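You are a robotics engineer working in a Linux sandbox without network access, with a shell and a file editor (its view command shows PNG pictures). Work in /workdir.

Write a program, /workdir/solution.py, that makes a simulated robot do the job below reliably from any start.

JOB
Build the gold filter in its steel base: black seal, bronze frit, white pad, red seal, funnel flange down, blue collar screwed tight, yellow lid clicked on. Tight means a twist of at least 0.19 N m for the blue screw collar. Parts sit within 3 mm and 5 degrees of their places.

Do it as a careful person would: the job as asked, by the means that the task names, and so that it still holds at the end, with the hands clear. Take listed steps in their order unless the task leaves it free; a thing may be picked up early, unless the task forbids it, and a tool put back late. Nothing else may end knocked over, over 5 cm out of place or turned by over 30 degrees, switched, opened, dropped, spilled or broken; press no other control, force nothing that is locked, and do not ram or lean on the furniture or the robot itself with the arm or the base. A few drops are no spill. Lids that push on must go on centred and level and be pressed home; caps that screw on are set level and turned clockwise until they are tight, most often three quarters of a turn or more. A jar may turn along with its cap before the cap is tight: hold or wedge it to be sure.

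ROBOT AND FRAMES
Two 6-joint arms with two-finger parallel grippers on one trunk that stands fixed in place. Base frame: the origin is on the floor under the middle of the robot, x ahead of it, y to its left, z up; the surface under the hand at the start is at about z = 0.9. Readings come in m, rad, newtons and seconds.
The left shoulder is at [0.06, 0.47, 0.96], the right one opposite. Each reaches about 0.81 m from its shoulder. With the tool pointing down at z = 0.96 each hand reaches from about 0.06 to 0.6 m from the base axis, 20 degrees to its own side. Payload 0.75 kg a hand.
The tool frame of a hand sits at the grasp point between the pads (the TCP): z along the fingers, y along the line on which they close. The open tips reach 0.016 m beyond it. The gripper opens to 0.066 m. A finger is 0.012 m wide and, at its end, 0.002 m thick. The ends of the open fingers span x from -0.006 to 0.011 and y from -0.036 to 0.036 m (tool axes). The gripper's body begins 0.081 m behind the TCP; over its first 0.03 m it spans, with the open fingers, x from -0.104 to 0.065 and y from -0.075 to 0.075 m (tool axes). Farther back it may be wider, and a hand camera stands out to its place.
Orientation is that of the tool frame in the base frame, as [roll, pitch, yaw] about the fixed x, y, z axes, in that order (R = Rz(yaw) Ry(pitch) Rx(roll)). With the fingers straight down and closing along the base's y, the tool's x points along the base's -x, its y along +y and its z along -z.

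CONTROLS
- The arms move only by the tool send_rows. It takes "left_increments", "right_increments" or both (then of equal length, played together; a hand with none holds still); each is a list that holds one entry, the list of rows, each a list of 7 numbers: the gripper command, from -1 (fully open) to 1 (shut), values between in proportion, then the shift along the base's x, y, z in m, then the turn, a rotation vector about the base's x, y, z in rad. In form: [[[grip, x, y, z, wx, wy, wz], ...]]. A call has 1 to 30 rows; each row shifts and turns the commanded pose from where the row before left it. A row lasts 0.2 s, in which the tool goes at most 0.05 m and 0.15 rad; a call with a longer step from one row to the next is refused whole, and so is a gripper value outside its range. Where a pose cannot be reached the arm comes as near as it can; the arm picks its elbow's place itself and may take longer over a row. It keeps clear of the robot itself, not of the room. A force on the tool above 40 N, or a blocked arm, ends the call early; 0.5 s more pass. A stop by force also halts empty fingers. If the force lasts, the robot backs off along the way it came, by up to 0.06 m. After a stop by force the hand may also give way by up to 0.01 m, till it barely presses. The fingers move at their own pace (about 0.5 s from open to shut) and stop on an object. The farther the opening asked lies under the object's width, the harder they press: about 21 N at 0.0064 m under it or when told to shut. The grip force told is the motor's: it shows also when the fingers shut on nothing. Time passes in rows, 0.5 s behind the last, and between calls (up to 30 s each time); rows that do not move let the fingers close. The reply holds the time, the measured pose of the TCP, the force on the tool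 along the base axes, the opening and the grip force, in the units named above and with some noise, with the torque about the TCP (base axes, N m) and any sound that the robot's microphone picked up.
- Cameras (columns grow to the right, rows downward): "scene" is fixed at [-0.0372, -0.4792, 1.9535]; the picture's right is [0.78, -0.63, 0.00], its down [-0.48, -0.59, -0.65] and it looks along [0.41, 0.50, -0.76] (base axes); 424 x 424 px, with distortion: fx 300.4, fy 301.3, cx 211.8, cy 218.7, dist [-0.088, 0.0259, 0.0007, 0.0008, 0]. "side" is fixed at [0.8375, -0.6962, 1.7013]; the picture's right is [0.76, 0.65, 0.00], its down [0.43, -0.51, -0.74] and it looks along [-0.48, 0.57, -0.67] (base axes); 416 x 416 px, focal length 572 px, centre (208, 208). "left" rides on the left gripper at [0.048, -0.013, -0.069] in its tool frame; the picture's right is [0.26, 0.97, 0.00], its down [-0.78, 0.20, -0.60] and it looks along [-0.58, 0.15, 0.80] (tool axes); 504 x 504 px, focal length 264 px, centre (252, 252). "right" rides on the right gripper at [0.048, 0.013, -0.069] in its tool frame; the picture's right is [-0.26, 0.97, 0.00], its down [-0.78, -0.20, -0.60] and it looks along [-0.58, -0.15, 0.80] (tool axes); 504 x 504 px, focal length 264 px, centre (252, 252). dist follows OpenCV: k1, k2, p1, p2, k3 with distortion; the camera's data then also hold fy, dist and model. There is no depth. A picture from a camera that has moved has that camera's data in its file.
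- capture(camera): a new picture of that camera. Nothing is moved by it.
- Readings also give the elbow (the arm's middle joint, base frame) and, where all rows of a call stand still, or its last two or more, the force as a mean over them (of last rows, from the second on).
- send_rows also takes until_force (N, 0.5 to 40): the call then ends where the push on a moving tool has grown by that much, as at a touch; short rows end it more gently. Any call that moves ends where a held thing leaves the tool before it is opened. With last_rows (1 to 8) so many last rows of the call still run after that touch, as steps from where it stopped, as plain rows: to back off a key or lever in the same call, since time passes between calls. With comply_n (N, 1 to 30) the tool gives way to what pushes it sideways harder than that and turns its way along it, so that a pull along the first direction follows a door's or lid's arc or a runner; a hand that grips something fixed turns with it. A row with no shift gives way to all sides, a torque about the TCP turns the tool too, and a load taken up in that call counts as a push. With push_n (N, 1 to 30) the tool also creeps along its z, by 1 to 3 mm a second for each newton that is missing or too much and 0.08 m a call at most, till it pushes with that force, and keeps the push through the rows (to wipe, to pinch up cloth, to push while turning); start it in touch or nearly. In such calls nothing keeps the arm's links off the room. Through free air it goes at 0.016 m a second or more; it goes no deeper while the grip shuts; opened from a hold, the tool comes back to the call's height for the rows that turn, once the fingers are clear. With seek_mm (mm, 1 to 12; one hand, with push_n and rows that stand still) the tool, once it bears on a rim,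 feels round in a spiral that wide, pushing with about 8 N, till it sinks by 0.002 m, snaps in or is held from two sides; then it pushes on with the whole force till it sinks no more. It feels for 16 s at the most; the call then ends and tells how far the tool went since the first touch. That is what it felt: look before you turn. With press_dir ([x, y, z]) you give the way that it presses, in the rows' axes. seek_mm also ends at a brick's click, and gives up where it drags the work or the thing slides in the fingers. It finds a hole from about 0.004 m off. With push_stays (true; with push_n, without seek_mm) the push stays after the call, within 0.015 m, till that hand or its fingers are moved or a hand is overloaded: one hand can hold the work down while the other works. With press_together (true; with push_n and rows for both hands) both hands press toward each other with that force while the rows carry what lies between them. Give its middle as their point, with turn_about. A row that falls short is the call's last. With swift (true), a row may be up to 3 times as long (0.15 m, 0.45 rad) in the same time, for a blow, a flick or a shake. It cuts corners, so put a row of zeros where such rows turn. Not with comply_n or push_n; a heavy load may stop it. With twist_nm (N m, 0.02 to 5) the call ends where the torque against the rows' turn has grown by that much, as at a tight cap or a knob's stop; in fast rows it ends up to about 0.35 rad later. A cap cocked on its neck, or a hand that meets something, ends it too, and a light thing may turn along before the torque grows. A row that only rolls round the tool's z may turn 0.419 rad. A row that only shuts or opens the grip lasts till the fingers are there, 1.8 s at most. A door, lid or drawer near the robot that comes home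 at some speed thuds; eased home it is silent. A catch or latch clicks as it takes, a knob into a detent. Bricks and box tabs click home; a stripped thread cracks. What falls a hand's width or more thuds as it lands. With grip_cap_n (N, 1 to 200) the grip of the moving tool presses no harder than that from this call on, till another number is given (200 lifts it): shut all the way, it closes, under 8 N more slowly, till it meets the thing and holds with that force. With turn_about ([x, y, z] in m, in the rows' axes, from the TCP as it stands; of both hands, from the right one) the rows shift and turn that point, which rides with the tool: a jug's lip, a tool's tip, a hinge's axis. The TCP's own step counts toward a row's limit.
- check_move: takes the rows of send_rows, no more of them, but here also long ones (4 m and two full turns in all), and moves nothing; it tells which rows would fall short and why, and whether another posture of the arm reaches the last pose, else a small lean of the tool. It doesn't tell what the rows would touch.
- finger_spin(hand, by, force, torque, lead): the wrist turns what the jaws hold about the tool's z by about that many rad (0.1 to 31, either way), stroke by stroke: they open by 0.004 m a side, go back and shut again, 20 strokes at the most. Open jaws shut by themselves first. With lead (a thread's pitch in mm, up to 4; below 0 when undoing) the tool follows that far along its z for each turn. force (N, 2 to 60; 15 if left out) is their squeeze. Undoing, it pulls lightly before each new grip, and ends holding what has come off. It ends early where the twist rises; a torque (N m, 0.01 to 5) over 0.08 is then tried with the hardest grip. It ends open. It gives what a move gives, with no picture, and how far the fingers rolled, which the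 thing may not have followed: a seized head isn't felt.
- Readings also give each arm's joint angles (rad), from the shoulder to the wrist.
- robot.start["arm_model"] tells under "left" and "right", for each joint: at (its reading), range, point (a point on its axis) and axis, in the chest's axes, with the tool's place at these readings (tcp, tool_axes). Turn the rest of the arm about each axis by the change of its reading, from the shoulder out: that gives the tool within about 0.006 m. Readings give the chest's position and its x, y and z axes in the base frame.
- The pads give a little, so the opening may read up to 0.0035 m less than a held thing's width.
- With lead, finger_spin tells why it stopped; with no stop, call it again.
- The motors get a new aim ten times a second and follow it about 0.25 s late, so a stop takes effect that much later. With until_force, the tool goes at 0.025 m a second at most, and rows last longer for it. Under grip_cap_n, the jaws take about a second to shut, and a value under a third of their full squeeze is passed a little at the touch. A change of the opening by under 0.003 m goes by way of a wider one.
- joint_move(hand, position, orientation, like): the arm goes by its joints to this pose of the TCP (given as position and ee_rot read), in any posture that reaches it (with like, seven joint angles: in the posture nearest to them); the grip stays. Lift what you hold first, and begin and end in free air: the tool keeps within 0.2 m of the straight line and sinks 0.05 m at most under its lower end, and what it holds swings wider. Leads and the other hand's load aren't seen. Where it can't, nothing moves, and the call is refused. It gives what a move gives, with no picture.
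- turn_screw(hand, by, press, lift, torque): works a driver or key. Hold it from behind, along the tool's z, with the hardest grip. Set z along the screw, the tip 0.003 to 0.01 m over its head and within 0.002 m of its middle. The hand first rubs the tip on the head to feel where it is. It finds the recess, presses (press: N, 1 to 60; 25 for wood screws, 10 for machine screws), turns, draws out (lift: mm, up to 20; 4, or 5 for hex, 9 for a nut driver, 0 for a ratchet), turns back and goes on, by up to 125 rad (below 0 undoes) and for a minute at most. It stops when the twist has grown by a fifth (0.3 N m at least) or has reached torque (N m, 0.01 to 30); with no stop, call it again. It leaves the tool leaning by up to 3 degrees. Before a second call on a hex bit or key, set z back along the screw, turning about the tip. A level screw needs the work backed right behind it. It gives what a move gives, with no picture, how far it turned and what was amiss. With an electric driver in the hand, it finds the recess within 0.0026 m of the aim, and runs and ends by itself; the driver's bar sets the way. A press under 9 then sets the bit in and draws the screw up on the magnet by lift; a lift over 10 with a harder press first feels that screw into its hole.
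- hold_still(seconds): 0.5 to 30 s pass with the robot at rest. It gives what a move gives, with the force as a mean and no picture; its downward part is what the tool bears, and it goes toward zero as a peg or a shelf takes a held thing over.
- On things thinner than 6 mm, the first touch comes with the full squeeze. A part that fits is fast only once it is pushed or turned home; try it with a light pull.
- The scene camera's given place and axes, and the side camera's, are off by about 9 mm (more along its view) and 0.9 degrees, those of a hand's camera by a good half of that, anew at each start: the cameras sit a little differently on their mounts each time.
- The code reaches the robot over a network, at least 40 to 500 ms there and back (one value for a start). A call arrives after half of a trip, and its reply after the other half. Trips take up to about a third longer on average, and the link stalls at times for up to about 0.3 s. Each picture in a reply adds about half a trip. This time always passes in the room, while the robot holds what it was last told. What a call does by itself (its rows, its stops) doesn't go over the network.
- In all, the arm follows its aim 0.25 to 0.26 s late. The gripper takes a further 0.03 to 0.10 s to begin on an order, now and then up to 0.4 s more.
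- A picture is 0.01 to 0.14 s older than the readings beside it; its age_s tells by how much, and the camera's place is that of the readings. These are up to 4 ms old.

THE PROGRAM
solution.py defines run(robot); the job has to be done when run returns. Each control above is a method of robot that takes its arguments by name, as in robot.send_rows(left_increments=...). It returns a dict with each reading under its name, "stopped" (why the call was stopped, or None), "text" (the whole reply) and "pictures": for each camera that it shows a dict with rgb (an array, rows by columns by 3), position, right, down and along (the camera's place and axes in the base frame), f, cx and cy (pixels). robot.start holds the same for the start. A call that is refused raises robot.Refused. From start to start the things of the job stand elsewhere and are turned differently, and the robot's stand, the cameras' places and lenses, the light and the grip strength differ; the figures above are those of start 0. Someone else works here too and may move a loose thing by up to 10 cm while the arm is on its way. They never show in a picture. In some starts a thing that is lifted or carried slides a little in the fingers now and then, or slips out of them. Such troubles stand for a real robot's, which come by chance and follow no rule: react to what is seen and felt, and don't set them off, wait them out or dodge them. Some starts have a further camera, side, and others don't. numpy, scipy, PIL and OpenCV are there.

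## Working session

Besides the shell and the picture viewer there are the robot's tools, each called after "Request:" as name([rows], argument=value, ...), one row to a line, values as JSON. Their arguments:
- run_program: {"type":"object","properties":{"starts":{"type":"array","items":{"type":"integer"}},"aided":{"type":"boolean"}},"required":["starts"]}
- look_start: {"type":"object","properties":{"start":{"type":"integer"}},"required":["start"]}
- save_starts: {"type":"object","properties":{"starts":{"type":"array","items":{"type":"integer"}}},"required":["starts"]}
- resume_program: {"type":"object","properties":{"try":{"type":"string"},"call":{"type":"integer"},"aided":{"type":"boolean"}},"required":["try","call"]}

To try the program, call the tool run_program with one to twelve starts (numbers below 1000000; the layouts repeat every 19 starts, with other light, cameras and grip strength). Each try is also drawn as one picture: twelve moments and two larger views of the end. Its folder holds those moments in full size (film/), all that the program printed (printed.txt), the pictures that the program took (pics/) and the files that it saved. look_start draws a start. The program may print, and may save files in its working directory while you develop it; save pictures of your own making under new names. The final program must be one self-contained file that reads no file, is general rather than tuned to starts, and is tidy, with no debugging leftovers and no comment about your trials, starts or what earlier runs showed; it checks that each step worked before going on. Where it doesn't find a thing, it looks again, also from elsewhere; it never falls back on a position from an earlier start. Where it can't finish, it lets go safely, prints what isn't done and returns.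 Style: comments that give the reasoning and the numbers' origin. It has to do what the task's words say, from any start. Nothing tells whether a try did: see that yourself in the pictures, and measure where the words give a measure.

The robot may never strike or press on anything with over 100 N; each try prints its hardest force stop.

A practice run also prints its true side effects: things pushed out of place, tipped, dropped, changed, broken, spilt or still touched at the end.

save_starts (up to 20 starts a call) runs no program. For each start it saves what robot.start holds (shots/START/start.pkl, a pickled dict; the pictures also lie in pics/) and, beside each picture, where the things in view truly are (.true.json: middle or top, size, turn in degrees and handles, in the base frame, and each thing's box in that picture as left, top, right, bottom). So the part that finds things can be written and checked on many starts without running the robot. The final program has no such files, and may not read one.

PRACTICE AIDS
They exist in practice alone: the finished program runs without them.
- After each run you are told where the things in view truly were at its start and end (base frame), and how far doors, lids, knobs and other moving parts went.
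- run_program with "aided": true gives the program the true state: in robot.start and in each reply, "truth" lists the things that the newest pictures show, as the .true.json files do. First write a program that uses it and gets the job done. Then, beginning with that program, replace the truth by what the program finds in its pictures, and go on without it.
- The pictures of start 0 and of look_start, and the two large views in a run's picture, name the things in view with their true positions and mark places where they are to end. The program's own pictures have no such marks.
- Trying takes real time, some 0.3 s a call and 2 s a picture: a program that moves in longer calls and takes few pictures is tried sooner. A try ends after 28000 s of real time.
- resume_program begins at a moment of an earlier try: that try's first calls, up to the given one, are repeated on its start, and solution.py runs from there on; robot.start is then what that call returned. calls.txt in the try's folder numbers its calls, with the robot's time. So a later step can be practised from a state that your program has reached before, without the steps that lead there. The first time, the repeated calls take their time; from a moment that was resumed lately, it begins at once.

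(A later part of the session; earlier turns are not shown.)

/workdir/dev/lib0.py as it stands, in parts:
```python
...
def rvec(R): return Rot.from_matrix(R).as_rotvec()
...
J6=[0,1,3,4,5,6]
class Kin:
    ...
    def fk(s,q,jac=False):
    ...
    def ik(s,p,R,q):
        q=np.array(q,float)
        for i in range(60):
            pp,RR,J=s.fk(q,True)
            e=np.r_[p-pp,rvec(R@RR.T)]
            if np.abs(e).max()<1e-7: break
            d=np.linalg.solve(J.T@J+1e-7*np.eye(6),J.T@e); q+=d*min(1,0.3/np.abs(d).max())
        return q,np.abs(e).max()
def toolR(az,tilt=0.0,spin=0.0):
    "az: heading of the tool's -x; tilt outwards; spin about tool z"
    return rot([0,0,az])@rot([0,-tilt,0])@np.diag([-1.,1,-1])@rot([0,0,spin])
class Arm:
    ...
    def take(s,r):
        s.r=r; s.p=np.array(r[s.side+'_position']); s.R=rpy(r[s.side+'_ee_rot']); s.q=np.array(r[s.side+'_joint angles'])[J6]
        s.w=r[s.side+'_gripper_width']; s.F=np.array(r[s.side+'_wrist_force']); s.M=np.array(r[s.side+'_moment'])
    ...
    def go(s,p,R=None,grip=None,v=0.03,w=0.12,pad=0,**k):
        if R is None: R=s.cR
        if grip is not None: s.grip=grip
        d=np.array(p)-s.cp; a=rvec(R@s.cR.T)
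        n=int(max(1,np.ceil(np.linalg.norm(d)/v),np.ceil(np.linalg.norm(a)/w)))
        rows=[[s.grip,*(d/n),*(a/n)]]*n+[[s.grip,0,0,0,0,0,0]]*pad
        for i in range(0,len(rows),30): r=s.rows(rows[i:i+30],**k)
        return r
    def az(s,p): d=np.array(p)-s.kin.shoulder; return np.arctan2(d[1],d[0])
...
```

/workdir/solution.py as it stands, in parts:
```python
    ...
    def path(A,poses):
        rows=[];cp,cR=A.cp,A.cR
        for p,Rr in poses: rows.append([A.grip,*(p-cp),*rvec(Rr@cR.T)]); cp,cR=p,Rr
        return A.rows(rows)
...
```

```bash
cd /workdir; cat > /tmp/a.py <<'E'
import sys; sys.path[:0]=['/workdir/dev','/workdir/tools']
from lib0 import *
st=pickle.load(open('shots/8/start.pkl','rb')); k=Kin(st,'left')
log=[e for e in pickle.load(open('runs/006_start8/log.pkl','rb')) if e['side']=='left']
ex=log[-84:-42]; q0=None
for i,e in enumerate(ex[7:]):
    r=e['r']; q=np.array(r['left_joint angles'])[J6]; qc,_=k.ik(e['cp'],e['cR'],q); J=k.fk(q,True)[2]
    tau=J.T@np.r_[r['left_wrist_force'],r['left_moment']]
    if q0 is None: q0=q
    print(i%7,'cmd',((qc-q0)*1000).round(0).astype(int)[[0,1,2,4]],'q',((q-q0)*1000).round(0).astype(int)[[0,1,2,4]],'lag',((qc-q)*1000).round(0).astype(int)[[0,1,2,4]],'tau',tau.round(2)[[0,1,2,4]])
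# regress torque on lag
st=pickle.load(open('shots/3/start.pkl','rb')); k=Kin(st,'left')
log=[e for e in pickle.load(open('runs/005_start3/log.pkl','rb')) if e['side']=='left']
D=[];T=[]
for e in log:
    r=e['r']; q=np.array(r['left_joint angles'])[J6]; qc,_=k.ik(e['cp'],e['cR'],q); J=k.fk(q,True)[2]
    T.append(J.T@np.r_[r['left_wrist_force'],r['left_moment']]);D.append(qc-q)
D=np.array(D);T=np.array(T)
for j in range(6):
    c=np.polyfit(D[:,j],T[:,j],1); print(j,c,'resid',np.std(T[:,j]-np.polyval(c,D[:,j])).round(3),'lag range',(np.percentile(D[:,j],[1,99])*1000).round(1),'tau range',np.percentile(T[:,j],[1,99]))
E
python3 /tmp/a.py
```

```text
0 cmd [ -2   4 -34  10] q [0 0 0 0] lag [ -2   4 -34  10] tau [-0.2   0.16  1.16  0.8 ]
1 cmd [  0   8 -37   9] q [ 0  0 -3  0] lag [  0   8 -34   9] tau [0.19 0.61 1.66 1.04]
2 cmd [  2  10 -31   2] q [ 2  2 -3  0] lag [  0   8 -28   2] tau [0.04 0.32 1.33 1.04]
3 cmd [  2  11 -28  -3] q [ 2  2 -3 -5] lag [  0   9 -25   2] tau [ 0.06 -0.45 -0.    0.3 ]
4 cmd [  2   7 -15 -12] q [  2   2   2 -12] lag [  0   5 -17   0] tau [-0.12 -0.28 -0.46 -0.18]
5 cmd [  2   2  -8 -14] q [  2   2  10 -17] lag [  0   0 -18   3] tau [ 0.34 -0.8  -0.99 -0.39]
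6 cmd [  2   1 -15  -5] q [  2   2  10 -14] lag [  0  -1 -25   9] tau [0.17 0.41 1.02 0.6 ]
0 cmd [  4  -1  -3 -16] q [  2   4  16 -19] lag [  2  -5 -19   3] tau [-0.07 -1.02 -1.27 -0.53]
1 cmd [  4  -3   5 -22] q [  5   4  23 -23] lag [ -1  -7 -18   1] tau [-0.09 -0.79 -1.33 -0.67]
2 cmd [  2  -3   2 -18] q [  5   2  23 -23] lag [ -3  -5 -21   5] tau [-0.03 -0.63 -1.07 -0.52]
3 cmd [  0  -2  -3 -14] q [  5   2  23 -23] lag [ -5  -4 -26   9] tau [ 0.15  0.34  0.11 -0.11]
4 cmd [ -3  -1  -8 -10] q [  2   2  23 -19] lag [ -5  -3 -31   9] tau [-0.18  0.78  0.94  0.37]
5 cmd [ -3   3 -18  -4] q [  2   2  19 -16] lag [ -5   1 -37  12] tau [0.12 0.51 1.31 0.76]
6 cmd [ -2   7 -24  -2] q [  2   2  10 -14] lag [ -4   5 -34  12] tau [0.16 1.14 1.84 0.95]
0 cmd [ -1   5 -13 -12] q [  2   2  10 -14] lag [ -3   3 -23   2] tau [-0.45 -0.09 -0.06  0.06]
1 cmd [  1   4  -1 -22] q [  2   2  16 -23] lag [ -1   2 -17   1] tau [-0.4  -1.02 -1.13 -0.37]
2 cmd [  2  -1  10 -28] q [  4   4  26 -30] lag [ -2  -5 -16   2] tau [-0.13 -0.57 -1.18 -0.64]
3 cmd [  3  -2   4 -21] q [  4   2  28 -30] lag [ -1  -4 -24   9] tau [ 0.34 -0.24 -0.66 -0.47]
4 cmd [  3  -3  -3 -14] q [  4   2  28 -23] lag [ -1  -5 -31   9] tau [0.01 0.11 0.25 0.07]
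5 cmd [  4   0 -18  -2] q [  4   2  23 -16] lag [  0  -2 -41  14] tau [0.03 1.04 1.11 0.39]
6 cmd [  4   7 -36   9] q [ 5  2  4 -3] lag [ -1   5 -40  12] tau [0.05 0.85 1.47 0.73]
0 cmd [  3  11 -31   1] q [ 5  2  2 -3] lag [ -2   9 -33   4] tau [ 0.15 -0.18  0.31  0.39]
1 cmd [  2  13 -25  -8] q [  5   2   2 -12] lag [ -3  11 -27   4] tau [ 0.53 -0.76 -0.37  0.13]
2 cmd [  1  10  -7 -23] q [  5   4  10 -23] lag [ -4   6 -17   0] tau [-0.29 -0.86 -0.65 -0.06]
3 cmd [  0   4   7 -31] q [  5   4  23 -30] lag [ -5   0 -16  -1] tau [-0.12 -0.5  -0.76 -0.34]
4 cmd [ -1   3  -1 -22] q [  5   4  26 -31] lag [ -6  -1 -27   9] tau [ 0.19  0.2  -0.07 -0.16]
5 cmd [ -2   4 -14  -9] q [  5   4  19 -17] lag [ -7   0 -33   8] tau [-0.08  0.77  1.29  0.64]
6 cmd [ -3  10 -32   2] q [  4   4   4 -10] lag [ -7   6 -36  12] tau [-0.37  0.47  1.38  0.86]
0 cmd [  2   2 -17  -4] q [ 4  4  4 -9] lag [ -2  -2 -21   5] tau [-0.01 -0.51 -0.92 -0.52]
1 cmd [  6  -6  -3 -11] q [  5   4  12 -10] lag [  1 -10 -15  -1] tau [ 0.15 -0.17 -1.21 -0.82]
2 cmd [ 8 -8 -9 -3] q [  9   4  14 -10] lag [ -1 -12 -23   7] tau [-0.14  0.09  0.03 -0.09]
3 cmd [  7  -7 -20   8] q [ 9  4 10 -2] lag [ -2 -11 -30  10] tau [-0.22  0.87  0.9   0.26]
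4 cmd [  6  -3 -35  19] q [ 9  2 -3  9] lag [ -3  -5 -32  10] tau [0.23 0.89 1.17 0.51]
5 cmd [  5  -3 -30  13] q [ 9  2 -5 10] lag [ -4  -5 -25   3] tau [-0.03  0.59  0.52  0.21]
6 cmd [  4  -2 -22   5] q [ 9  2 -2  2] lag [ -5  -4 -20   3] tau [ 0.29 -0.41 -1.26 -0.78]
0 [6.5948 0.0135] resid 0.259 lag range [-2.2  3.3] tau range [-0.6029  0.6508]
1 [-29.1692  -0.5448] resid 0.521 lag range [-41.4  -9.9] tau range [-1.0355  1.4282]
2 [-45.9948   0.0368] resid 0.921 lag range [-10.9  10.1] tau range [-1.8784  1.7929]
3 [-0.3026  0.0003] resid 0.092 lag range [-4.1  5.9] tau range [-0.2394  0.205 ]
4 [-38.9903  -0.3054] resid 0.574 lag range [-13.7   6.3] tau range [-1.3251  1.0083]
5 [-0.7605 -0.0028] resid 0.023 lag range [-3.9  2.1] tau range [-0.0559  0.0579]
```

```bash
cd /workdir; cat > solution.py <<'E'
import sys; sys.path.insert(0,'/workdir/dev')
from lib0 import *
def run(robot):
    log=[]
    R=Arm(robot,'right',log); L=Arm(robot,'left',log)
    def path(A,poses):
        rows=[];cp,cR=A.cp,A.cR
        for p,Rr in poses: rows.append([A.grip,*(p-cp),*rvec(Rr@cR.T)]); cp,cR=p,Rr
        return A.rows(rows)
    try:
        R.go([0.25,-0.36,1.15],toolR(R.az([0.25,-0.36,1.15])))
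        p=np.array([0.36,0.02,1.0])
        r=robot.joint_move(hand='left',position=(p+[0,0,0.05]).tolist(),orientation=Rot.from_matrix(toolR(L.az(p),0.3)).as_euler('xyz').tolist())
        L.take(r); L.cp=p+[0,0,0.05]; L.cR=toolR(L.az(p),0.3)
        L.go(p,pad=2)
        qc,_=L.kin.ik(L.cp,L.cR,L.q); print('dq',(L.q-qc)*1000)
        e5=np.eye(6)[5]*0.04
        for j,st,n in [(4,.001534,16),(3,.001534,12),(0,.000767,16),(2,.001534,24),(1,.003068,18)]:
            q0=L.q.copy(); out=[]; c=0
            for sg in (-1,1,-1):
                for i in range(n):
                    qc[j]+=sg*st; c+=sg*st; path(L,[L.kin.fk(qc+e5),L.kin.fk(qc-e5),L.kin.fk(qc)]); out.append(L.q-q0)
                o=np.round(np.array(out[-n:])/0.001534).astype(int)
                print('joint',j,'dir',sg,'cmd end ticks',round(c/0.001534,1),' '.join(map(str,o[:,j])),' others',o[-1])
    finally:
        pickle.dump(log,open('log.pkl','wb'))
E
```

```text
(no output)
```

Request:
run_program(starts=[6], aided=true)

```text
start 6: the program ran to its end; ended at 353 s after 261 calls; force stops 0; side effects: none; picture: runs/007_start6/film.png
truly, at the start (base frame, m): steel filter base middle [0.424, 0.023, 0.93], turned -84.0 degrees; black seal middle [0.482, 0.147, 0.916], turned -71.0 degrees; bronze frit middle [0.55, 0.171, 0.917], turned -71.0 degrees; white filter pad middle [0.458, 0.214, 0.916], turned -71.0 degrees; red seal middle [0.526, 0.238, 0.916], turned -71.0 degrees; clear filter funnel middle [0.442, -0.142, 0.93], turned 82.0 degrees; blue screw collar middle [0.54, -0.14, 0.91], turned -132.0 degrees; yellow funnel lid middle [0.393, -0.267, 0.906], turned 52.0 degrees; disc rest middle [0.504, 0.192, 0.907], turned -71.0 degrees
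truly, at the end (base frame, m): steel filter base middle [0.424, 0.023, 0.93], turned -84.0 degrees; black seal middle [0.482, 0.147, 0.916], turned -71.0 degrees; bronze frit middle [0.55, 0.171, 0.917], turned -71.0 degrees; white filter pad middle [0.458, 0.214, 0.916], turned -71.0 degrees; red seal middle [0.526, 0.238, 0.916], turned -71.0 degrees; clear filter funnel middle [0.442, -0.142, 0.93], turned 82.0 degrees; blue screw collar middle [0.54, -0.14, 0.91], turned -132.0 degrees; yellow funnel lid middle [0.393, -0.267, 0.906], turned 52.0 degrees; disc rest middle [0.504, 0.192, 0.907], turned -71.0 degrees; waste bottle cap middle [0.765, 0.115, 1.064], turned -90.0 degrees; waste bottle middle [0.765, 0.115, 0.986], turned -90.0 degrees; short stir bar middle [0.774, -0.035, 0.908], turned -82.0 degrees; glass dish middle [0.785, -0.035, 0.907], turned -90.0 degrees; long stir bar middle [0.796, -0.035, 0.908], turned -102.0 degrees; memory module middle [0.712, -0.245, 0.905], turned -85.0 degrees
dq [ 0.1204 14.6197 -6.5443 -2.0806 11.6034  3.8132]
joint 4 dir -1 cmd end ticks -16.0 -7 -9 -8 -12 -12 -14 -10 -14 -17 -16 -18 -20 -20 -22 -20 -23  others [  0   0  10   1 -23  -2]
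joint 4 dir 1 cmd end ticks -0.0 -24 -20 -20 -18 -18 -17 -16 -16 -15 -15 -14 -10 -8 -12 -9 -8  others [ 0  0 12  1 -8 -4]
joint 4 dir -1 cmd end ticks -16.0 -8 -7 -9 -9 -10 -14 -14 -15 -16 -16 -20 -22 -18 -20 -24 -25  others [  0   0  12   1 -25  -7]
joint 3 dir -1 cmd end ticks -12.0 -2 -3 -2 -3 -6 -5 -7 -7 -9 -9 -11 -12  others [ -1   0   0 -12   1   1]
joint 3 dir 1 cmd end ticks -0.0 -12 -9 -9 -8 -6 -7 -6 -3 -3 -3 0 0  others [-1 -1  1  0  1 -2]
joint 3 dir -1 cmd end ticks -12.0 -1 -1 -5 -6 -5 -5 -7 -7 -9 -8 -9 -10  others [ -1  -1   0 -10   1  -2]
joint 0 dir -1 cmd end ticks -8.0 0 0 0 -1 -1 -1 -1 -1 -3 -3 -3 -3 -3 -5 -5 -5  others [-5  0  1 -2 -1  2]
joint 0 dir 1 cmd end ticks -0.0 -5 -5 -5 -5 -5 -5 -5 -5 -3 -3 -3 -3 -3 -1 -1 0  others [ 0 -1  2 -5 -2  7]
joint 0 dir -1 cmd end ticks -8.0 0 0 0 0 0 0 -1 -1 -1 -3 -3 -3 -3 -3 -3 -5  others [-5 -1  2 -5 -2  5]
joint 2 dir -1 cmd end ticks -24.0 0 0 -3 -3 -5 -5 -7 -7 -9 -10 -10 -12 -14 -14 -14 -15 -18 -20 -20 -20 -20 -22 -22 -24  others [ -1   1 -24   0   2   0]
joint 2 dir 1 cmd end ticks 0.0 -24 -24 -24 -24 -24 -24 -24 -17 -18 -18 -18 -17 -17 -12 -11 -11 -11 -10 -3 -3 -3 -2 0 0  others [-1  1  0  0  3  2]
joint 2 dir -1 cmd end ticks -24.0 0 0 0 -1 -3 -3 -6 -6 -7 -9 -10 -12 -12 -12 -14 -14 -15 -16 -17 -18 -20 -20 -22 -23  others [ -1   1 -23   1   0  -1]
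joint 1 dir -1 cmd end ticks -36.0 0 -1 -1 -1 -1 -3 -5 -8 -8 -10 -12 -15 -16 -16 -18 -21 -23 -23  others [ -1 -23  -3   1   5  -3]
joint 1 dir 1 cmd end ticks -0.0 -24 -24 -24 -25 -25 -25 -25 -25 -24 -23 -22 -18 -16 -15 -13 -12 -10 -7  others [-2 -7  1  0 -3  0]
joint 1 dir -1 cmd end ticks -36.0 -7 -7 -7 -7 -7 -8 -8 -8 -9 -13 -13 -14 -14 -18 -22 -22 -23 -27  others [ -2 -27  -1  -1   3   2]
```

```bash
cd /workdir; cat > /tmp/a.py <<'E'
import pickle,json,numpy as np,cv2
np.set_printoptions(precision=2,suppress=True,linewidth=200)
S={}
B=[]
for s in range(19):
    st=pickle.load(open(f'shots/{s}/start.pkl','rb'))
    for c in ('left','right'):
        im=cv2.GaussianBlur(st['pictures'][c]['rgb'].astype(np.float32),(0,0),0.7)+4; lg=np.log(im)
        f=np.dstack([lg.mean(2),lg[...,0]-lg[...,1],(lg[...,0]+lg[...,1])/2-lg[...,2]])
        reg=f[90:260,100:400].reshape(-1,3); reg=reg[reg[:,0]>4.4]
        reg=reg[reg[:,2]>np.percentile(reg[:,2],30)]
        b=np.median(reg,0); B.append(b); f=f-b
        for t in json.load(open(f'shots/{s}/pics/000_{c}.true.json'))['things']:
            if 'box' not in t: continue
            x0,y0,x1,y1=t['box']; p=f[y0:y1,x0:x1]; n=t['name']
            if min(x0,y0)<3 or x1>500 or p.size<600: continue
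            h,w=p.shape[:2]; q=p.reshape(-1,3)
            if n in('yellow funnel lid','bronze frit','white filter pad','disc rest'): v=np.median(p[h//2-2:h//2+3,w//2-2:w//2+3].reshape(-1,3),0)
            elif n=='red seal': v=np.median(q[q[:,1]>np.percentile(q[:,1],80)],0)
            elif n=='black seal': v=np.median(q[q[:,0]<np.percentile(q[:,0],20)],0)
            elif n in('blue screw collar','clear filter funnel','steel filter base'): v=np.median(q[q[:,2]<np.percentile(q[:,2],35)],0)
            else: continue
            S.setdefault(n,[]).append(v)
B=np.array(B); print('bench',np.percentile(B,[0,10,50,90,100],axis=0).T)
for n,v in S.items(): print(n,len(v),*np.percentile(np.array(v),[0,10,50,90,100],axis=0).T)
E
python3 /tmp/a.py
```

```text
bench [[ 4.79  4.97  5.12  5.24  5.3 ]
 [-0.01  0.02  0.06  0.11  0.13]
 [ 0.02  0.09  0.21  0.26  0.31]]
black seal 27 [-1.27 -1.22 -1.06 -1.   -0.77] [-0.1  -0.08 -0.07 -0.05 -0.03] [-0.25 -0.24 -0.22 -0.18 -0.1 ]
bronze frit 21 [-0.82 -0.7  -0.62 -0.58 -0.32] [0.25 0.25 0.26 0.27 0.29] [0.57 0.57 0.58 0.63 0.72]
white filter pad 19 [0.28 0.32 0.38 0.45 0.69] [-0.11 -0.08 -0.06 -0.02 -0.01] [-0.31 -0.24 -0.19 -0.12 -0.06]
red seal 19 [-0.69 -0.64 -0.48 -0.43 -0.26] [0.76 0.78 0.79 0.82 0.84] [0.31 0.32 0.34 0.38 0.46]
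disc rest 19 [-0.35 -0.25 -0.17 -0.12  0.07] [-0.12 -0.12 -0.12 -0.11 -0.09] [-0.28 -0.27 -0.26 -0.25 -0.13]
steel filter base 29 [-1.37 -0.24 -0.    0.22  0.34] [-0.1  -0.07 -0.06 -0.04 -0.02] [-0.25 -0.2  -0.19 -0.15 -0.09]
clear filter funnel 21 [-0.21 -0.14 -0.02  0.12  0.18] [-0.08 -0.06 -0.05 -0.05 -0.02] [-0.19 -0.17 -0.15 -0.07 -0.02]
blue screw collar 18 [-1.54 -1.11 -0.76 -0.36 -0.3 ] [-0.32 -0.32 -0.27 -0.17 -0.05] [-1.16 -1.14 -1.06 -0.79 -0.2 ]
yellow funnel lid 21 [-0.82 -0.28 -0.14 -0.01  0.24] [-0.02  0.04  0.09  0.11  0.15] [0.45 0.82 1.01 1.21 1.26]
```

```bash
cd /workdir; ls -la . dev tools runs; cat dev/lib0.py
```

```text
.:
total 40
drwxr-xr-x  9 agent agent 4096 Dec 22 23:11 .
drwxr-xr-x 22 root  root  4096 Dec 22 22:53 ..
drwxr-xr-x  3 agent agent 4096 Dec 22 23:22 dev
drwxr-xr-x  2 agent agent 4096 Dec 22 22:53 pics
drwxr-xr-x  9 agent agent 4096 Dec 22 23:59 runs
drwxr-xr-x 21 agent agent 4096 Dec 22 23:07 shots
-rw-r--r--  1 agent agent 1317 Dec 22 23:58 solution.py
drwxr-xr-x  3 agent agent 4096 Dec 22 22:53 start0
drwxr-xr-x  2 agent agent 4096 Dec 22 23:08 tools
drwxr-xr-x  2 agent agent 4096 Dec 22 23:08 view

dev:
total 28
drwxr-xr-x 3 agent agent 4096 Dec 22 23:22 .
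drwxr-xr-x 9 agent agent 4096 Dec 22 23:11 ..
drwxr-xr-x 2 agent agent 4096 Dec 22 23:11 __pycache__
-rw-r--r-- 1 agent agent 3183 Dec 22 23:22 fing.py
-rw-r--r-- 1 agent agent 3519 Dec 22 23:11 lib0.py
-rw-r--r-- 1 agent agent 5438 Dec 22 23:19 met.py

runs:
total 36
drwxr-xr-x 9 agent agent 4096 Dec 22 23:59 .
drwxr-xr-x 9 agent agent 4096 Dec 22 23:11 ..
drwxr-xr-x 4 agent agent 4096 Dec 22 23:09 002_start0
drwxr-xr-x 4 agent agent 4096 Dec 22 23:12 003_start0
drwxr-xr-x 4 agent agent 4096 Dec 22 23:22 004_start3
drwxr-xr-x 4 agent agent 4096 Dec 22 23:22 004_start8
drwxr-xr-x 4 agent agent 4096 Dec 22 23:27 005_start3
drwxr-xr-x 4 agent agent 4096 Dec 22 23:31 006_start8
drwxr-xr-x 4 agent agent 4096 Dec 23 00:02 007_start6

tools:
total 16
drwxr-xr-x 2 agent agent 4096 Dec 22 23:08 .
drwxr-xr-x 9 agent agent 4096 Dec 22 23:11 ..
-rw-r--r-- 1 agent agent  709 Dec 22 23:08 mont.py
-rw-r--r-- 1 agent agent  779 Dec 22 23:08 table.py
import numpy as np, pickle, time
from scipy.spatial.transform import Rotation as Rot
np.set_printoptions(precision=4,suppress=True,linewidth=200)
def rot(v): return Rot.from_rotvec(v).as_matrix()
def rvec(R): return Rot.from_matrix(R).as_rotvec()
def rpy(a): return Rot.from_euler('xyz',a).as_matrix()
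J6=[0,1,3,4,5,6]
class Kin:
    def __init__(s,start,side):
        m=start['arm_model'][side]
        s.at=np.array(m['at'])[J6]; s.axis=np.array(m['axis'])[J6]; s.axis/=np.linalg.norm(s.axis,axis=1)[:,None]
        c=np.array([0,0,0.96])
        s.point=np.array(m['point'])[J6]+c; s.tcp=np.array(m['tcp'])+c
        s.R0=Rot.from_matrix(np.array(m['tool_axes']).T).as_matrix(); s.range=np.array(m['range'])[J6]
        s.shoulder=s.point[1]
    def fk(s,q,jac=False):
        R=np.eye(3); t=np.zeros(3); A=[];P=[]
        for a,p,d in zip(s.axis,s.point,q-s.at):
            A.append(R@a);P.append(R@p+t)
            Rj=rot(a*d); t=t+R@(p-Rj@p); R=R@Rj
        p=R@s.tcp+t; R=R@s.R0
        if not jac: return p,R
        A=np.array(A);P=np.array(P)
        return p,R,np.vstack([np.cross(A,p-P).T,A.T])
    def ik(s,p,R,q):
        q=np.array(q,float)
        for i in range(60):
            pp,RR,J=s.fk(q,True)
            e=np.r_[p-pp,rvec(R@RR.T)]
            if np.abs(e).max()<1e-7: break
            d=np.linalg.solve(J.T@J+1e-7*np.eye(6),J.T@e); q+=d*min(1,0.3/np.abs(d).max())
        return q,np.abs(e).max()
def toolR(az,tilt=0.0,spin=0.0):
    "az: heading of the tool's -x; tilt outwards; spin about tool z"
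    return rot([0,0,az])@rot([0,-tilt,0])@np.diag([-1.,1,-1])@rot([0,0,spin])
class Arm:
    def __init__(s,robot,side,log):
        s.robot=robot;s.side=side;s.log=log;s.kin=Kin(robot.start if 'arm_model' in robot.start else pickle.load(open('/workdir/shots/0/start.pkl','rb')),side)
        s.take(robot.start); s.cp=s.p.copy(); s.cR=s.R.copy(); s.grip=-1.
    def take(s,r):
        s.r=r; s.p=np.array(r[s.side+'_position']); s.R=rpy(r[s.side+'_ee_rot']); s.q=np.array(r[s.side+'_joint angles'])[J6]
        s.w=r[s.side+'_gripper_width']; s.F=np.array(r[s.side+'_wrist_force']); s.M=np.array(r[s.side+'_moment'])
    def rows(s,rows,**k):
        rows=np.array(rows,float)
        r=s.robot.send_rows(**{s.side+'_increments':[rows.tolist()]},**k)
        for w in rows: s.cp=s.cp+w[1:4]; s.cR=rot(w[4:])@s.cR
        s.take(r)
        s.log.append(dict(kind='move',side=s.side,cp=s.cp.copy(),cR=s.cR.copy(),rows=rows,r=r,k=k))
        if r['stopped']: print('STOP',r['stopped'])
        return r
    def go(s,p,R=None,grip=None,v=0.03,w=0.12,pad=0,**k):
        if R is None: R=s.cR
        if grip is not None: s.grip=grip
        d=np.array(p)-s.cp; a=rvec(R@s.cR.T)
        n=int(max(1,np.ceil(np.linalg.norm(d)/v),np.ceil(np.linalg.norm(a)/w)))
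        rows=[[s.grip,*(d/n),*(a/n)]]*n+[[s.grip,0,0,0,0,0,0]]*pad
        for i in range(0,len(rows),30): r=s.rows(rows[i:i+30],**k)
        return r
    def az(s,p): d=np.array(p)-s.kin.shoulder; return np.arctan2(d[1],d[0])
    def pic(s,tag='',cam=None):
        c=s.robot.capture(camera=cam or s.side)
        s.log.append(dict(kind='pic',side=s.side,tag=tag,pic=c['pictures'][cam or s.side],r=s.r,truth=c.get('truth'),cp=s.cp.copy(),cR=s.cR.copy()))
        return c
    def show(s,tag=''):
        print(tag,s.r['clock'],s.p,'err',(s.p-s.cp)*1000,np.degrees(rvec(s.R@s.cR.T)).round(1),'F',s.F,'M',s.M,'w',s.w,s.r[s.side+'_grasp_force'],s.r['stopped'],s.r.get('sound',''))
def truth(r):
    return {t['name']:t for t in r['truth']}
```

```bash
cd /workdir; cat dev/met.py; cat dev/fing.py; cat tools/mont.py; cat tools/table.py
```

```text
import numpy as np, cv2, pickle
from lib0 import *
from scipy.optimize import least_squares
class View:
    def __init__(s,pic):
        s.rgb=pic['rgb']; s.f=pic['f']; s.c=np.array([pic['cx']-.5,pic['cy']-.5])
        s.R=Rot.from_matrix(np.c_[pic['right'],pic['down'],pic['along']]).as_matrix(); s.p=np.array(pic['position'],float)
        s.img=cv2.GaussianBlur(s.rgb.astype(np.float32),(0,0),0.7)
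    def proj(s,P,R=None,p=None):
        R=s.R if R is None else R; p=s.p if p is None else p
        C=(P-p)@R; return C[...,:2]/C[...,2:]*s.f+s.c
    def profiles(s,uv,n,L):
        t=np.arange(-L-1,L+1.01,0.5)
        xy=(uv[:,None]+n[:,None]*t[:,None]).astype(np.float32); tg=np.c_[-n[:,1],n[:,0]].astype(np.float32)[:,None]
        v=sum(cv2.remap(s.img,xy+k*tg,None,cv2.INTER_CUBIC,borderMode=cv2.BORDER_REPLICATE) for k in (-1,0,1))/3
        g=v[:,2:]-v[:,:-2]
        return t[1:-1],np.linalg.norm(g,axis=2)
    def match(s,uv,n,L):
        t,g=s.profiles(uv,n,L)
        pk=(g[:,1:-1]>=g[:,:-2])&(g[:,1:-1]>g[:,2:])
        sc=np.where(pk,np.minimum(g[:,1:-1],25)*np.exp(-.5*(t[1:-1]/(0.7*L))**2),0)
        i=sc.argmax(1)+1; k=np.arange(len(i)); a,b,c=g[k,i-1],g[k,i],g[k,i+1]
        d=t[i]+0.25*(a-c)/np.minimum(a-2*b+c,-1e-6)
        return d,np.where(sc.max(1)>0,b,0)
def hidden(P,eye,solids,eps=3e-4):
    D=P-eye; out=np.zeros(len(P),bool)
    for ri,ro,z0,z1 in solids:
        ta=(z0+eps-eye[2])/D[:,2]; tb=(z1-eps-eye[2])/D[:,2]
        t0=np.maximum(np.minimum(ta,tb),0); t1=np.minimum(np.maximum(ta,tb),1)
        tm=np.clip(-(D[:,:2]@eye[:2])/(D[:,:2]**2).sum(1),t0,t1)
        rr=lambda t:np.linalg.norm(eye[:2]+D[:,:2]*t[:,None],axis=1)
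        out|=(t0<t1)&(rr(tm)<ro-eps)&(np.maximum(rr(t0),rr(t1))>(ri+eps if ri else -1))
    return out
def circle(r,z,n=90):
    a=np.arange(n)*2*np.pi/n
    return np.c_[r*np.cos(a),r*np.sin(a),np.full(n,z)],np.c_[-np.sin(a),np.cos(a),0*a]
def limbs(r,z0,z1,eye,n=12):
    d=np.hypot(*eye[:2]); a0=np.arctan2(eye[1],eye[0]); b=np.arccos(min(1,r/d)); z=np.linspace(z0,z1,n+2)[1:-1]
    P=np.vstack([np.c_[np.full(n,r*np.cos(a)),np.full(n,r*np.sin(a)),z] for a in (a0-b,a0+b)])
    return P,np.tile([0,0,1.],(2*n,1))
def draw(v,pts,box=None,size=620,cols=None):
    allp=np.vstack(pts)
    if box is None:
        lo=allp.min(0)-8; hi=allp.max(0)+8; w=max(hi-lo); c=(lo+hi)/2
    else: c=np.array(box[:2]); w=box[2]
    k=size/w; M=np.array([[k,0,size/2-k*c[0]],[0,k,size/2-k*c[1]]])
    im=cv2.warpAffine(v.rgb[:,:,::-1].copy(),M,(size,size),flags=cv2.INTER_CUBIC)
    C=cols or [(0,0,255),(0,255,0),(255,0,255),(255,255,0),(0,255,255),(255,0,0),(0,128,255)]
    for j,p in enumerate(pts):
        for u in p: cv2.circle(im,tuple((np.round((u*k+M[:,2])*8)).astype(int).tolist()),8,C[j%len(C)],-1,cv2.LINE_AA,3)
    return im
def feats(v,x,model,g,c0):
    "x: 6 pose correction of the object (translation, rotation about its foot); returns per feature points"
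    Ro=rot(x[3:]); c=c0+x[:3]; eye=Ro.T@(v.p-c)
    F,solids=model(g,eye); out=[]
    for P,T in F:
        uv=v.proj(P@Ro.T+c); d=v.proj((P+1e-5*T)@Ro.T+c)-uv; d/=np.linalg.norm(d,axis=1)[:,None]
        ok=~hidden(P,eye,solids)&(uv.min(1)>3)&(uv.max(1)<500)
        out.append((uv,np.c_[d[:,1],-d[:,0]],ok))
    return out
def cat(F): return [np.concatenate(a) for a in zip(*F)]
def coarse(v,model,g,c0,span=0.03):
    gx=cv2.Sobel(cv2.GaussianBlur(v.img,(0,0),1),-1,1,0)/8; gy=cv2.Sobel(cv2.GaussianBlur(v.img,(0,0),1),-1,0,1)/8
    best=(-1,None); ray=c0+[0,0,.03]-v.p; dist=np.linalg.norm(ray); ray/=dist
    for dz in np.arange(-0.014,0.0141,0.002):
        uv,n,ok=cat(feats(v,np.r_[ray*dz,0,0,0],model,g,c0)); uv=uv[ok];n=n[ok]
        S=np.zeros((121,121))
        for u,m in zip(uv,n):
            a=cv2.getRectSubPix(gx,(121,121),tuple(u))*m[0]+cv2.getRectSubPix(gy,(121,121),tuple(u))*m[1]
            S+=np.minimum(np.linalg.norm(a,axis=2),8)
        S/=len(uv); i,j=np.unravel_index(S.argmax(),S.shape)
        if S.max()>best[0]: best=(S.max(),dz,j-60,i-60)
    _,dz,du,dv=best
    m=c0+[0,0,.03]+ray*dz; u=v.proj(m); a=np.r_[(u-v.c)/v.f,1]; b=np.r_[(u+[du,dv]-v.c)/v.f,1]
    w=np.cross(a/np.linalg.norm(a),b/np.linalg.norm(b)); Rw=rot(v.R@w)
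    return np.r_[v.p+Rw@(c0+ray*dz-v.p)-c0,rvec(Rw)*0.5]
def bundle(V,X,model,g,free,c0,Ls=(5,4,3,2,2,1.5,1.5)):
    X=[x.copy() for x in X]; g=dict(g)
    for L in Ls:
        A=[];B=[];nv=len(V)
        for i,(v,x) in enumerate(zip(V,X)):
            uv,n,ok=cat(feats(v,x,model,g,c0)); d,w=v.match(uv,n,L); ok&=w>4
            J=np.zeros((len(uv),6*nv+len(free)))
            for k in range(6):
                e=np.zeros(6);e[k]=1e-5; J[:,6*i+k]=((cat(feats(v,x+e,model,g,c0))[0]-uv)*n).sum(1)/1e-5
            for k,nm in enumerate(free):
                h=dict(g);h[nm]+=1e-5; J[:,6*nv+k]=((cat(feats(v,x,model,h,c0))[0]-uv)*n).sum(1)/1e-5
            A.append(J[ok]);B.append(d[ok])
        A=np.vstack(A);B=np.concatenate(B); dx=np.zeros(A.shape[1])
        pr=np.r_[np.tile([1/.03]*3+[1/.1,1/.1,1/.001],nv),[1/.002]*len(free)]**2
        cur=np.r_[np.concatenate(X),np.zeros(len(free))]
        for it in range(5):
            w=1/(1+((B-A@dx)/(L/4))**2)/0.5**2
            dx=np.linalg.solve(A.T@(A*w[:,None])+np.diag(pr),A.T@(w*B)-pr*cur)
        for i in range(nv): X[i]+=dx[6*i:6*i+6]
        for k,nm in enumerate(free): g[nm]+=dx[6*nv+k]
    print('median res',np.median(abs(B-A@dx)),{k:round(x*1000,2) for k,x in g.items()})
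    return X,g
import sys; sys.path[:0]=['/workdir/dev','/workdir/tools']
from met import *; from mont import mont
def nominal(side):
    s=1 if side=='right' else -1
    al=np.array([-0.577,-0.153*s,0.8023]); ri=np.array([-0.2565*s,0.9665,0]); al/=np.linalg.norm(al); ri-=al*(al@ri); ri/=np.linalg.norm(ri)
    return np.array([0.048,0.0126*s,-0.0694]),np.c_[ri,np.cross(al,ri),al]
G=dict(a=.006,b=.006,t=.002,cx=-.012,cy=0.,dx=.016,dy=.018,ex=.016,ey=0.,zb=0.016,za=0.016)
def fpts(x,g,side,w):
    p0,R0=nominal(side); p=p0+x[:3]; R=rot(x[3:])@R0; out=[]
    for s in (1,-1):
        f=lambda X,Y,Z:np.array([X,s*(w/2+Y),Z])
        A=f(g['a'],0,g['za']);A2=f(g['a'],g['t'],.016);B=f(-g['b'],0,g['zb']);C=f(g['cx'],g['cy'],-.02);D=f(g['dx'],g['dy'],-.02);E=f(g['ex'],g['ey'],-.02)
        inner=s*p[1]<w/2-0.002; outer=s*p[1]>w/2+0.004
        for P,Q,n,ok in [(A,B,8,inner),(B,C,30,inner),(A2,D,30,True),(A,A2,2,True),(A,E,30,outer)]:
            t=np.linspace(0,1,n+2)[1:-1,None]; X=(P+(Q-P)*t-p)@R; uv=X[:,:2]/X[:,2:]*263.7+251.5
            d=uv[-1]-uv[0]; d/=np.linalg.norm(d)
            out.append((uv,np.tile([d[1],-d[0]],(n,1)),ok&(uv.min(1)>3)&(uv.max(1)<500)))
    return out
def fit(sets,X,g,free,Ls):
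    for L in Ls:
        A=[];B=[];nv=len(sets)
        for i,(side,vs) in enumerate(sets):
          for v,w in vs:
            x=X[i]; uv,n,ok=cat(fpts(x,g,side,w)); d,s=v.match(uv,n,L); ok&=s>25
            J=np.zeros((len(uv),6*nv+len(free)))
            for k in range(6):
                e=np.zeros(6);e[k]=1e-6; J[:,6*i+k]=((cat(fpts(x+e,g,side,w))[0]-uv)*n).sum(1)/1e-6
            for k,nm in enumerate(free):
                h=dict(g);h[nm]+=1e-6; J[:,6*nv+k]=((cat(fpts(x,h,side,w))[0]-uv)*n).sum(1)/1e-6
            A.append(J[ok]);B.append(d[ok])
        A=np.vstack(A);B=np.concatenate(B); dx=np.zeros(A.shape[1])
        pr=np.r_[np.tile([1/.004]*3+[1/.005]*3,nv),[1/.003]*len(free)]**2
        cur=np.r_[np.concatenate(X),np.zeros(len(free))]
        for it in range(5):
            w=1/(1+((B-A@dx)/(L/3))**2)/(0.5*L)**2
            dx=np.linalg.solve(A.T@(A*w[:,None])+np.diag(pr),A.T@(w*B)-pr*cur)
        for i in range(nv): X[i]+=dx[6*i:6*i+6]
        for k,nm in enumerate(free): g[nm]+=dx[6*nv+k]
    print('res',np.median(abs(B-A@dx)),len(B),{k:round(float(x)*1000,2) for k,x in g.items()})
if __name__=='__main__':
    sets=[]
    for run in ('004_start3','004_start8'):
        log=[e for e in pickle.load(open(f'runs/{run}/log.pkl','rb')) if e['kind']=='pic' and e['tag']=='finger']
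        for side in ('left','right'):
            sets.append((side,[(View(e['pic']),e['r'][side+'_gripper_width']) for e in log if e['side']==side][:5]))
    X=[np.zeros(6) for s in sets]; g=dict(G)
    fit(sets,X,g,['cx','dx','dy'],(30,30,25,20,15,15,10,10,8,8,6))
    fit(sets,X,g,['cx','cy','dx','dy','ex','t','a','zb'],(6,6,4,4,3,3,2,2,2,1.5,1.5))
    for x in X: print(x[:3]*1000,np.degrees(x[3:]))
    ims=[]
    for i,k in [(0,0),(1,0),(1,2),(2,1),(2,4),(3,3)]:
        side,vs=sets[i]; v,w=vs[k]; ims.append(draw(v,[u[ok] for u,n,ok in fpts(X[i],g,side,w)],box=(252,250,270),size=500))
    mont(ims,3,'view/a.png'); pickle.dump((X,g),open('/tmp/fing.pkl','wb'))
import sys,cv2,numpy as np
def mont(files,cols,out,scale=1.0,size=None):
    ims=[cv2.imread(f) if isinstance(f,str) else f for f in files]
    if size is None: size=(int(ims[0].shape[1]*scale),int(ims[0].shape[0]*scale))
    ims=[cv2.resize(i,size,interpolation=cv2.INTER_CUBIC if size[0]>i.shape[1] else cv2.INTER_AREA) for i in ims]
    for k,(i,f) in enumerate(zip(ims,files)):
        if isinstance(f,str): cv2.putText(i,f[-22:],(2,12),0,0.45,(0,255,255),1)
    while len(ims)%cols: ims.append(np.zeros_like(ims[0]))
    cv2.imwrite(out,np.vstack([np.hstack(ims[i:i+cols]) for i in range(0,len(ims),cols)]))
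if __name__=='__main__':
    mont(sys.argv[4:],int(sys.argv[2]),sys.argv[1],float(sys.argv[3]))
import json,pickle,glob
names=["steel filter base","black seal","bronze frit","white filter pad","red seal","clear filter funnel","blue screw collar","yellow funnel lid","disc rest"]
for s in range(19):
    st=pickle.load(open(f'shots/{s}/start.pkl','rb'))
    T={}
    for f in glob.glob(f'shots/{s}/pics/*.true.json'):
        for t in json.load(open(f))['things']: T[t['name']]=t
    print('start',s,list(st['pictures']),st['left_position'],st['right_position'],st['chest position'],st['arm_model']['left']['point'][1],st['arm_model']['right']['point'][1], st['pictures']['scene']['position'])
    for n in names:
        t=T.get(n)
        print('   ',n,t and (t['centre'],t['size'],t['yaw']))
    print('    others',[(n,t['centre']) for n,t in T.items() if n not in names])
```

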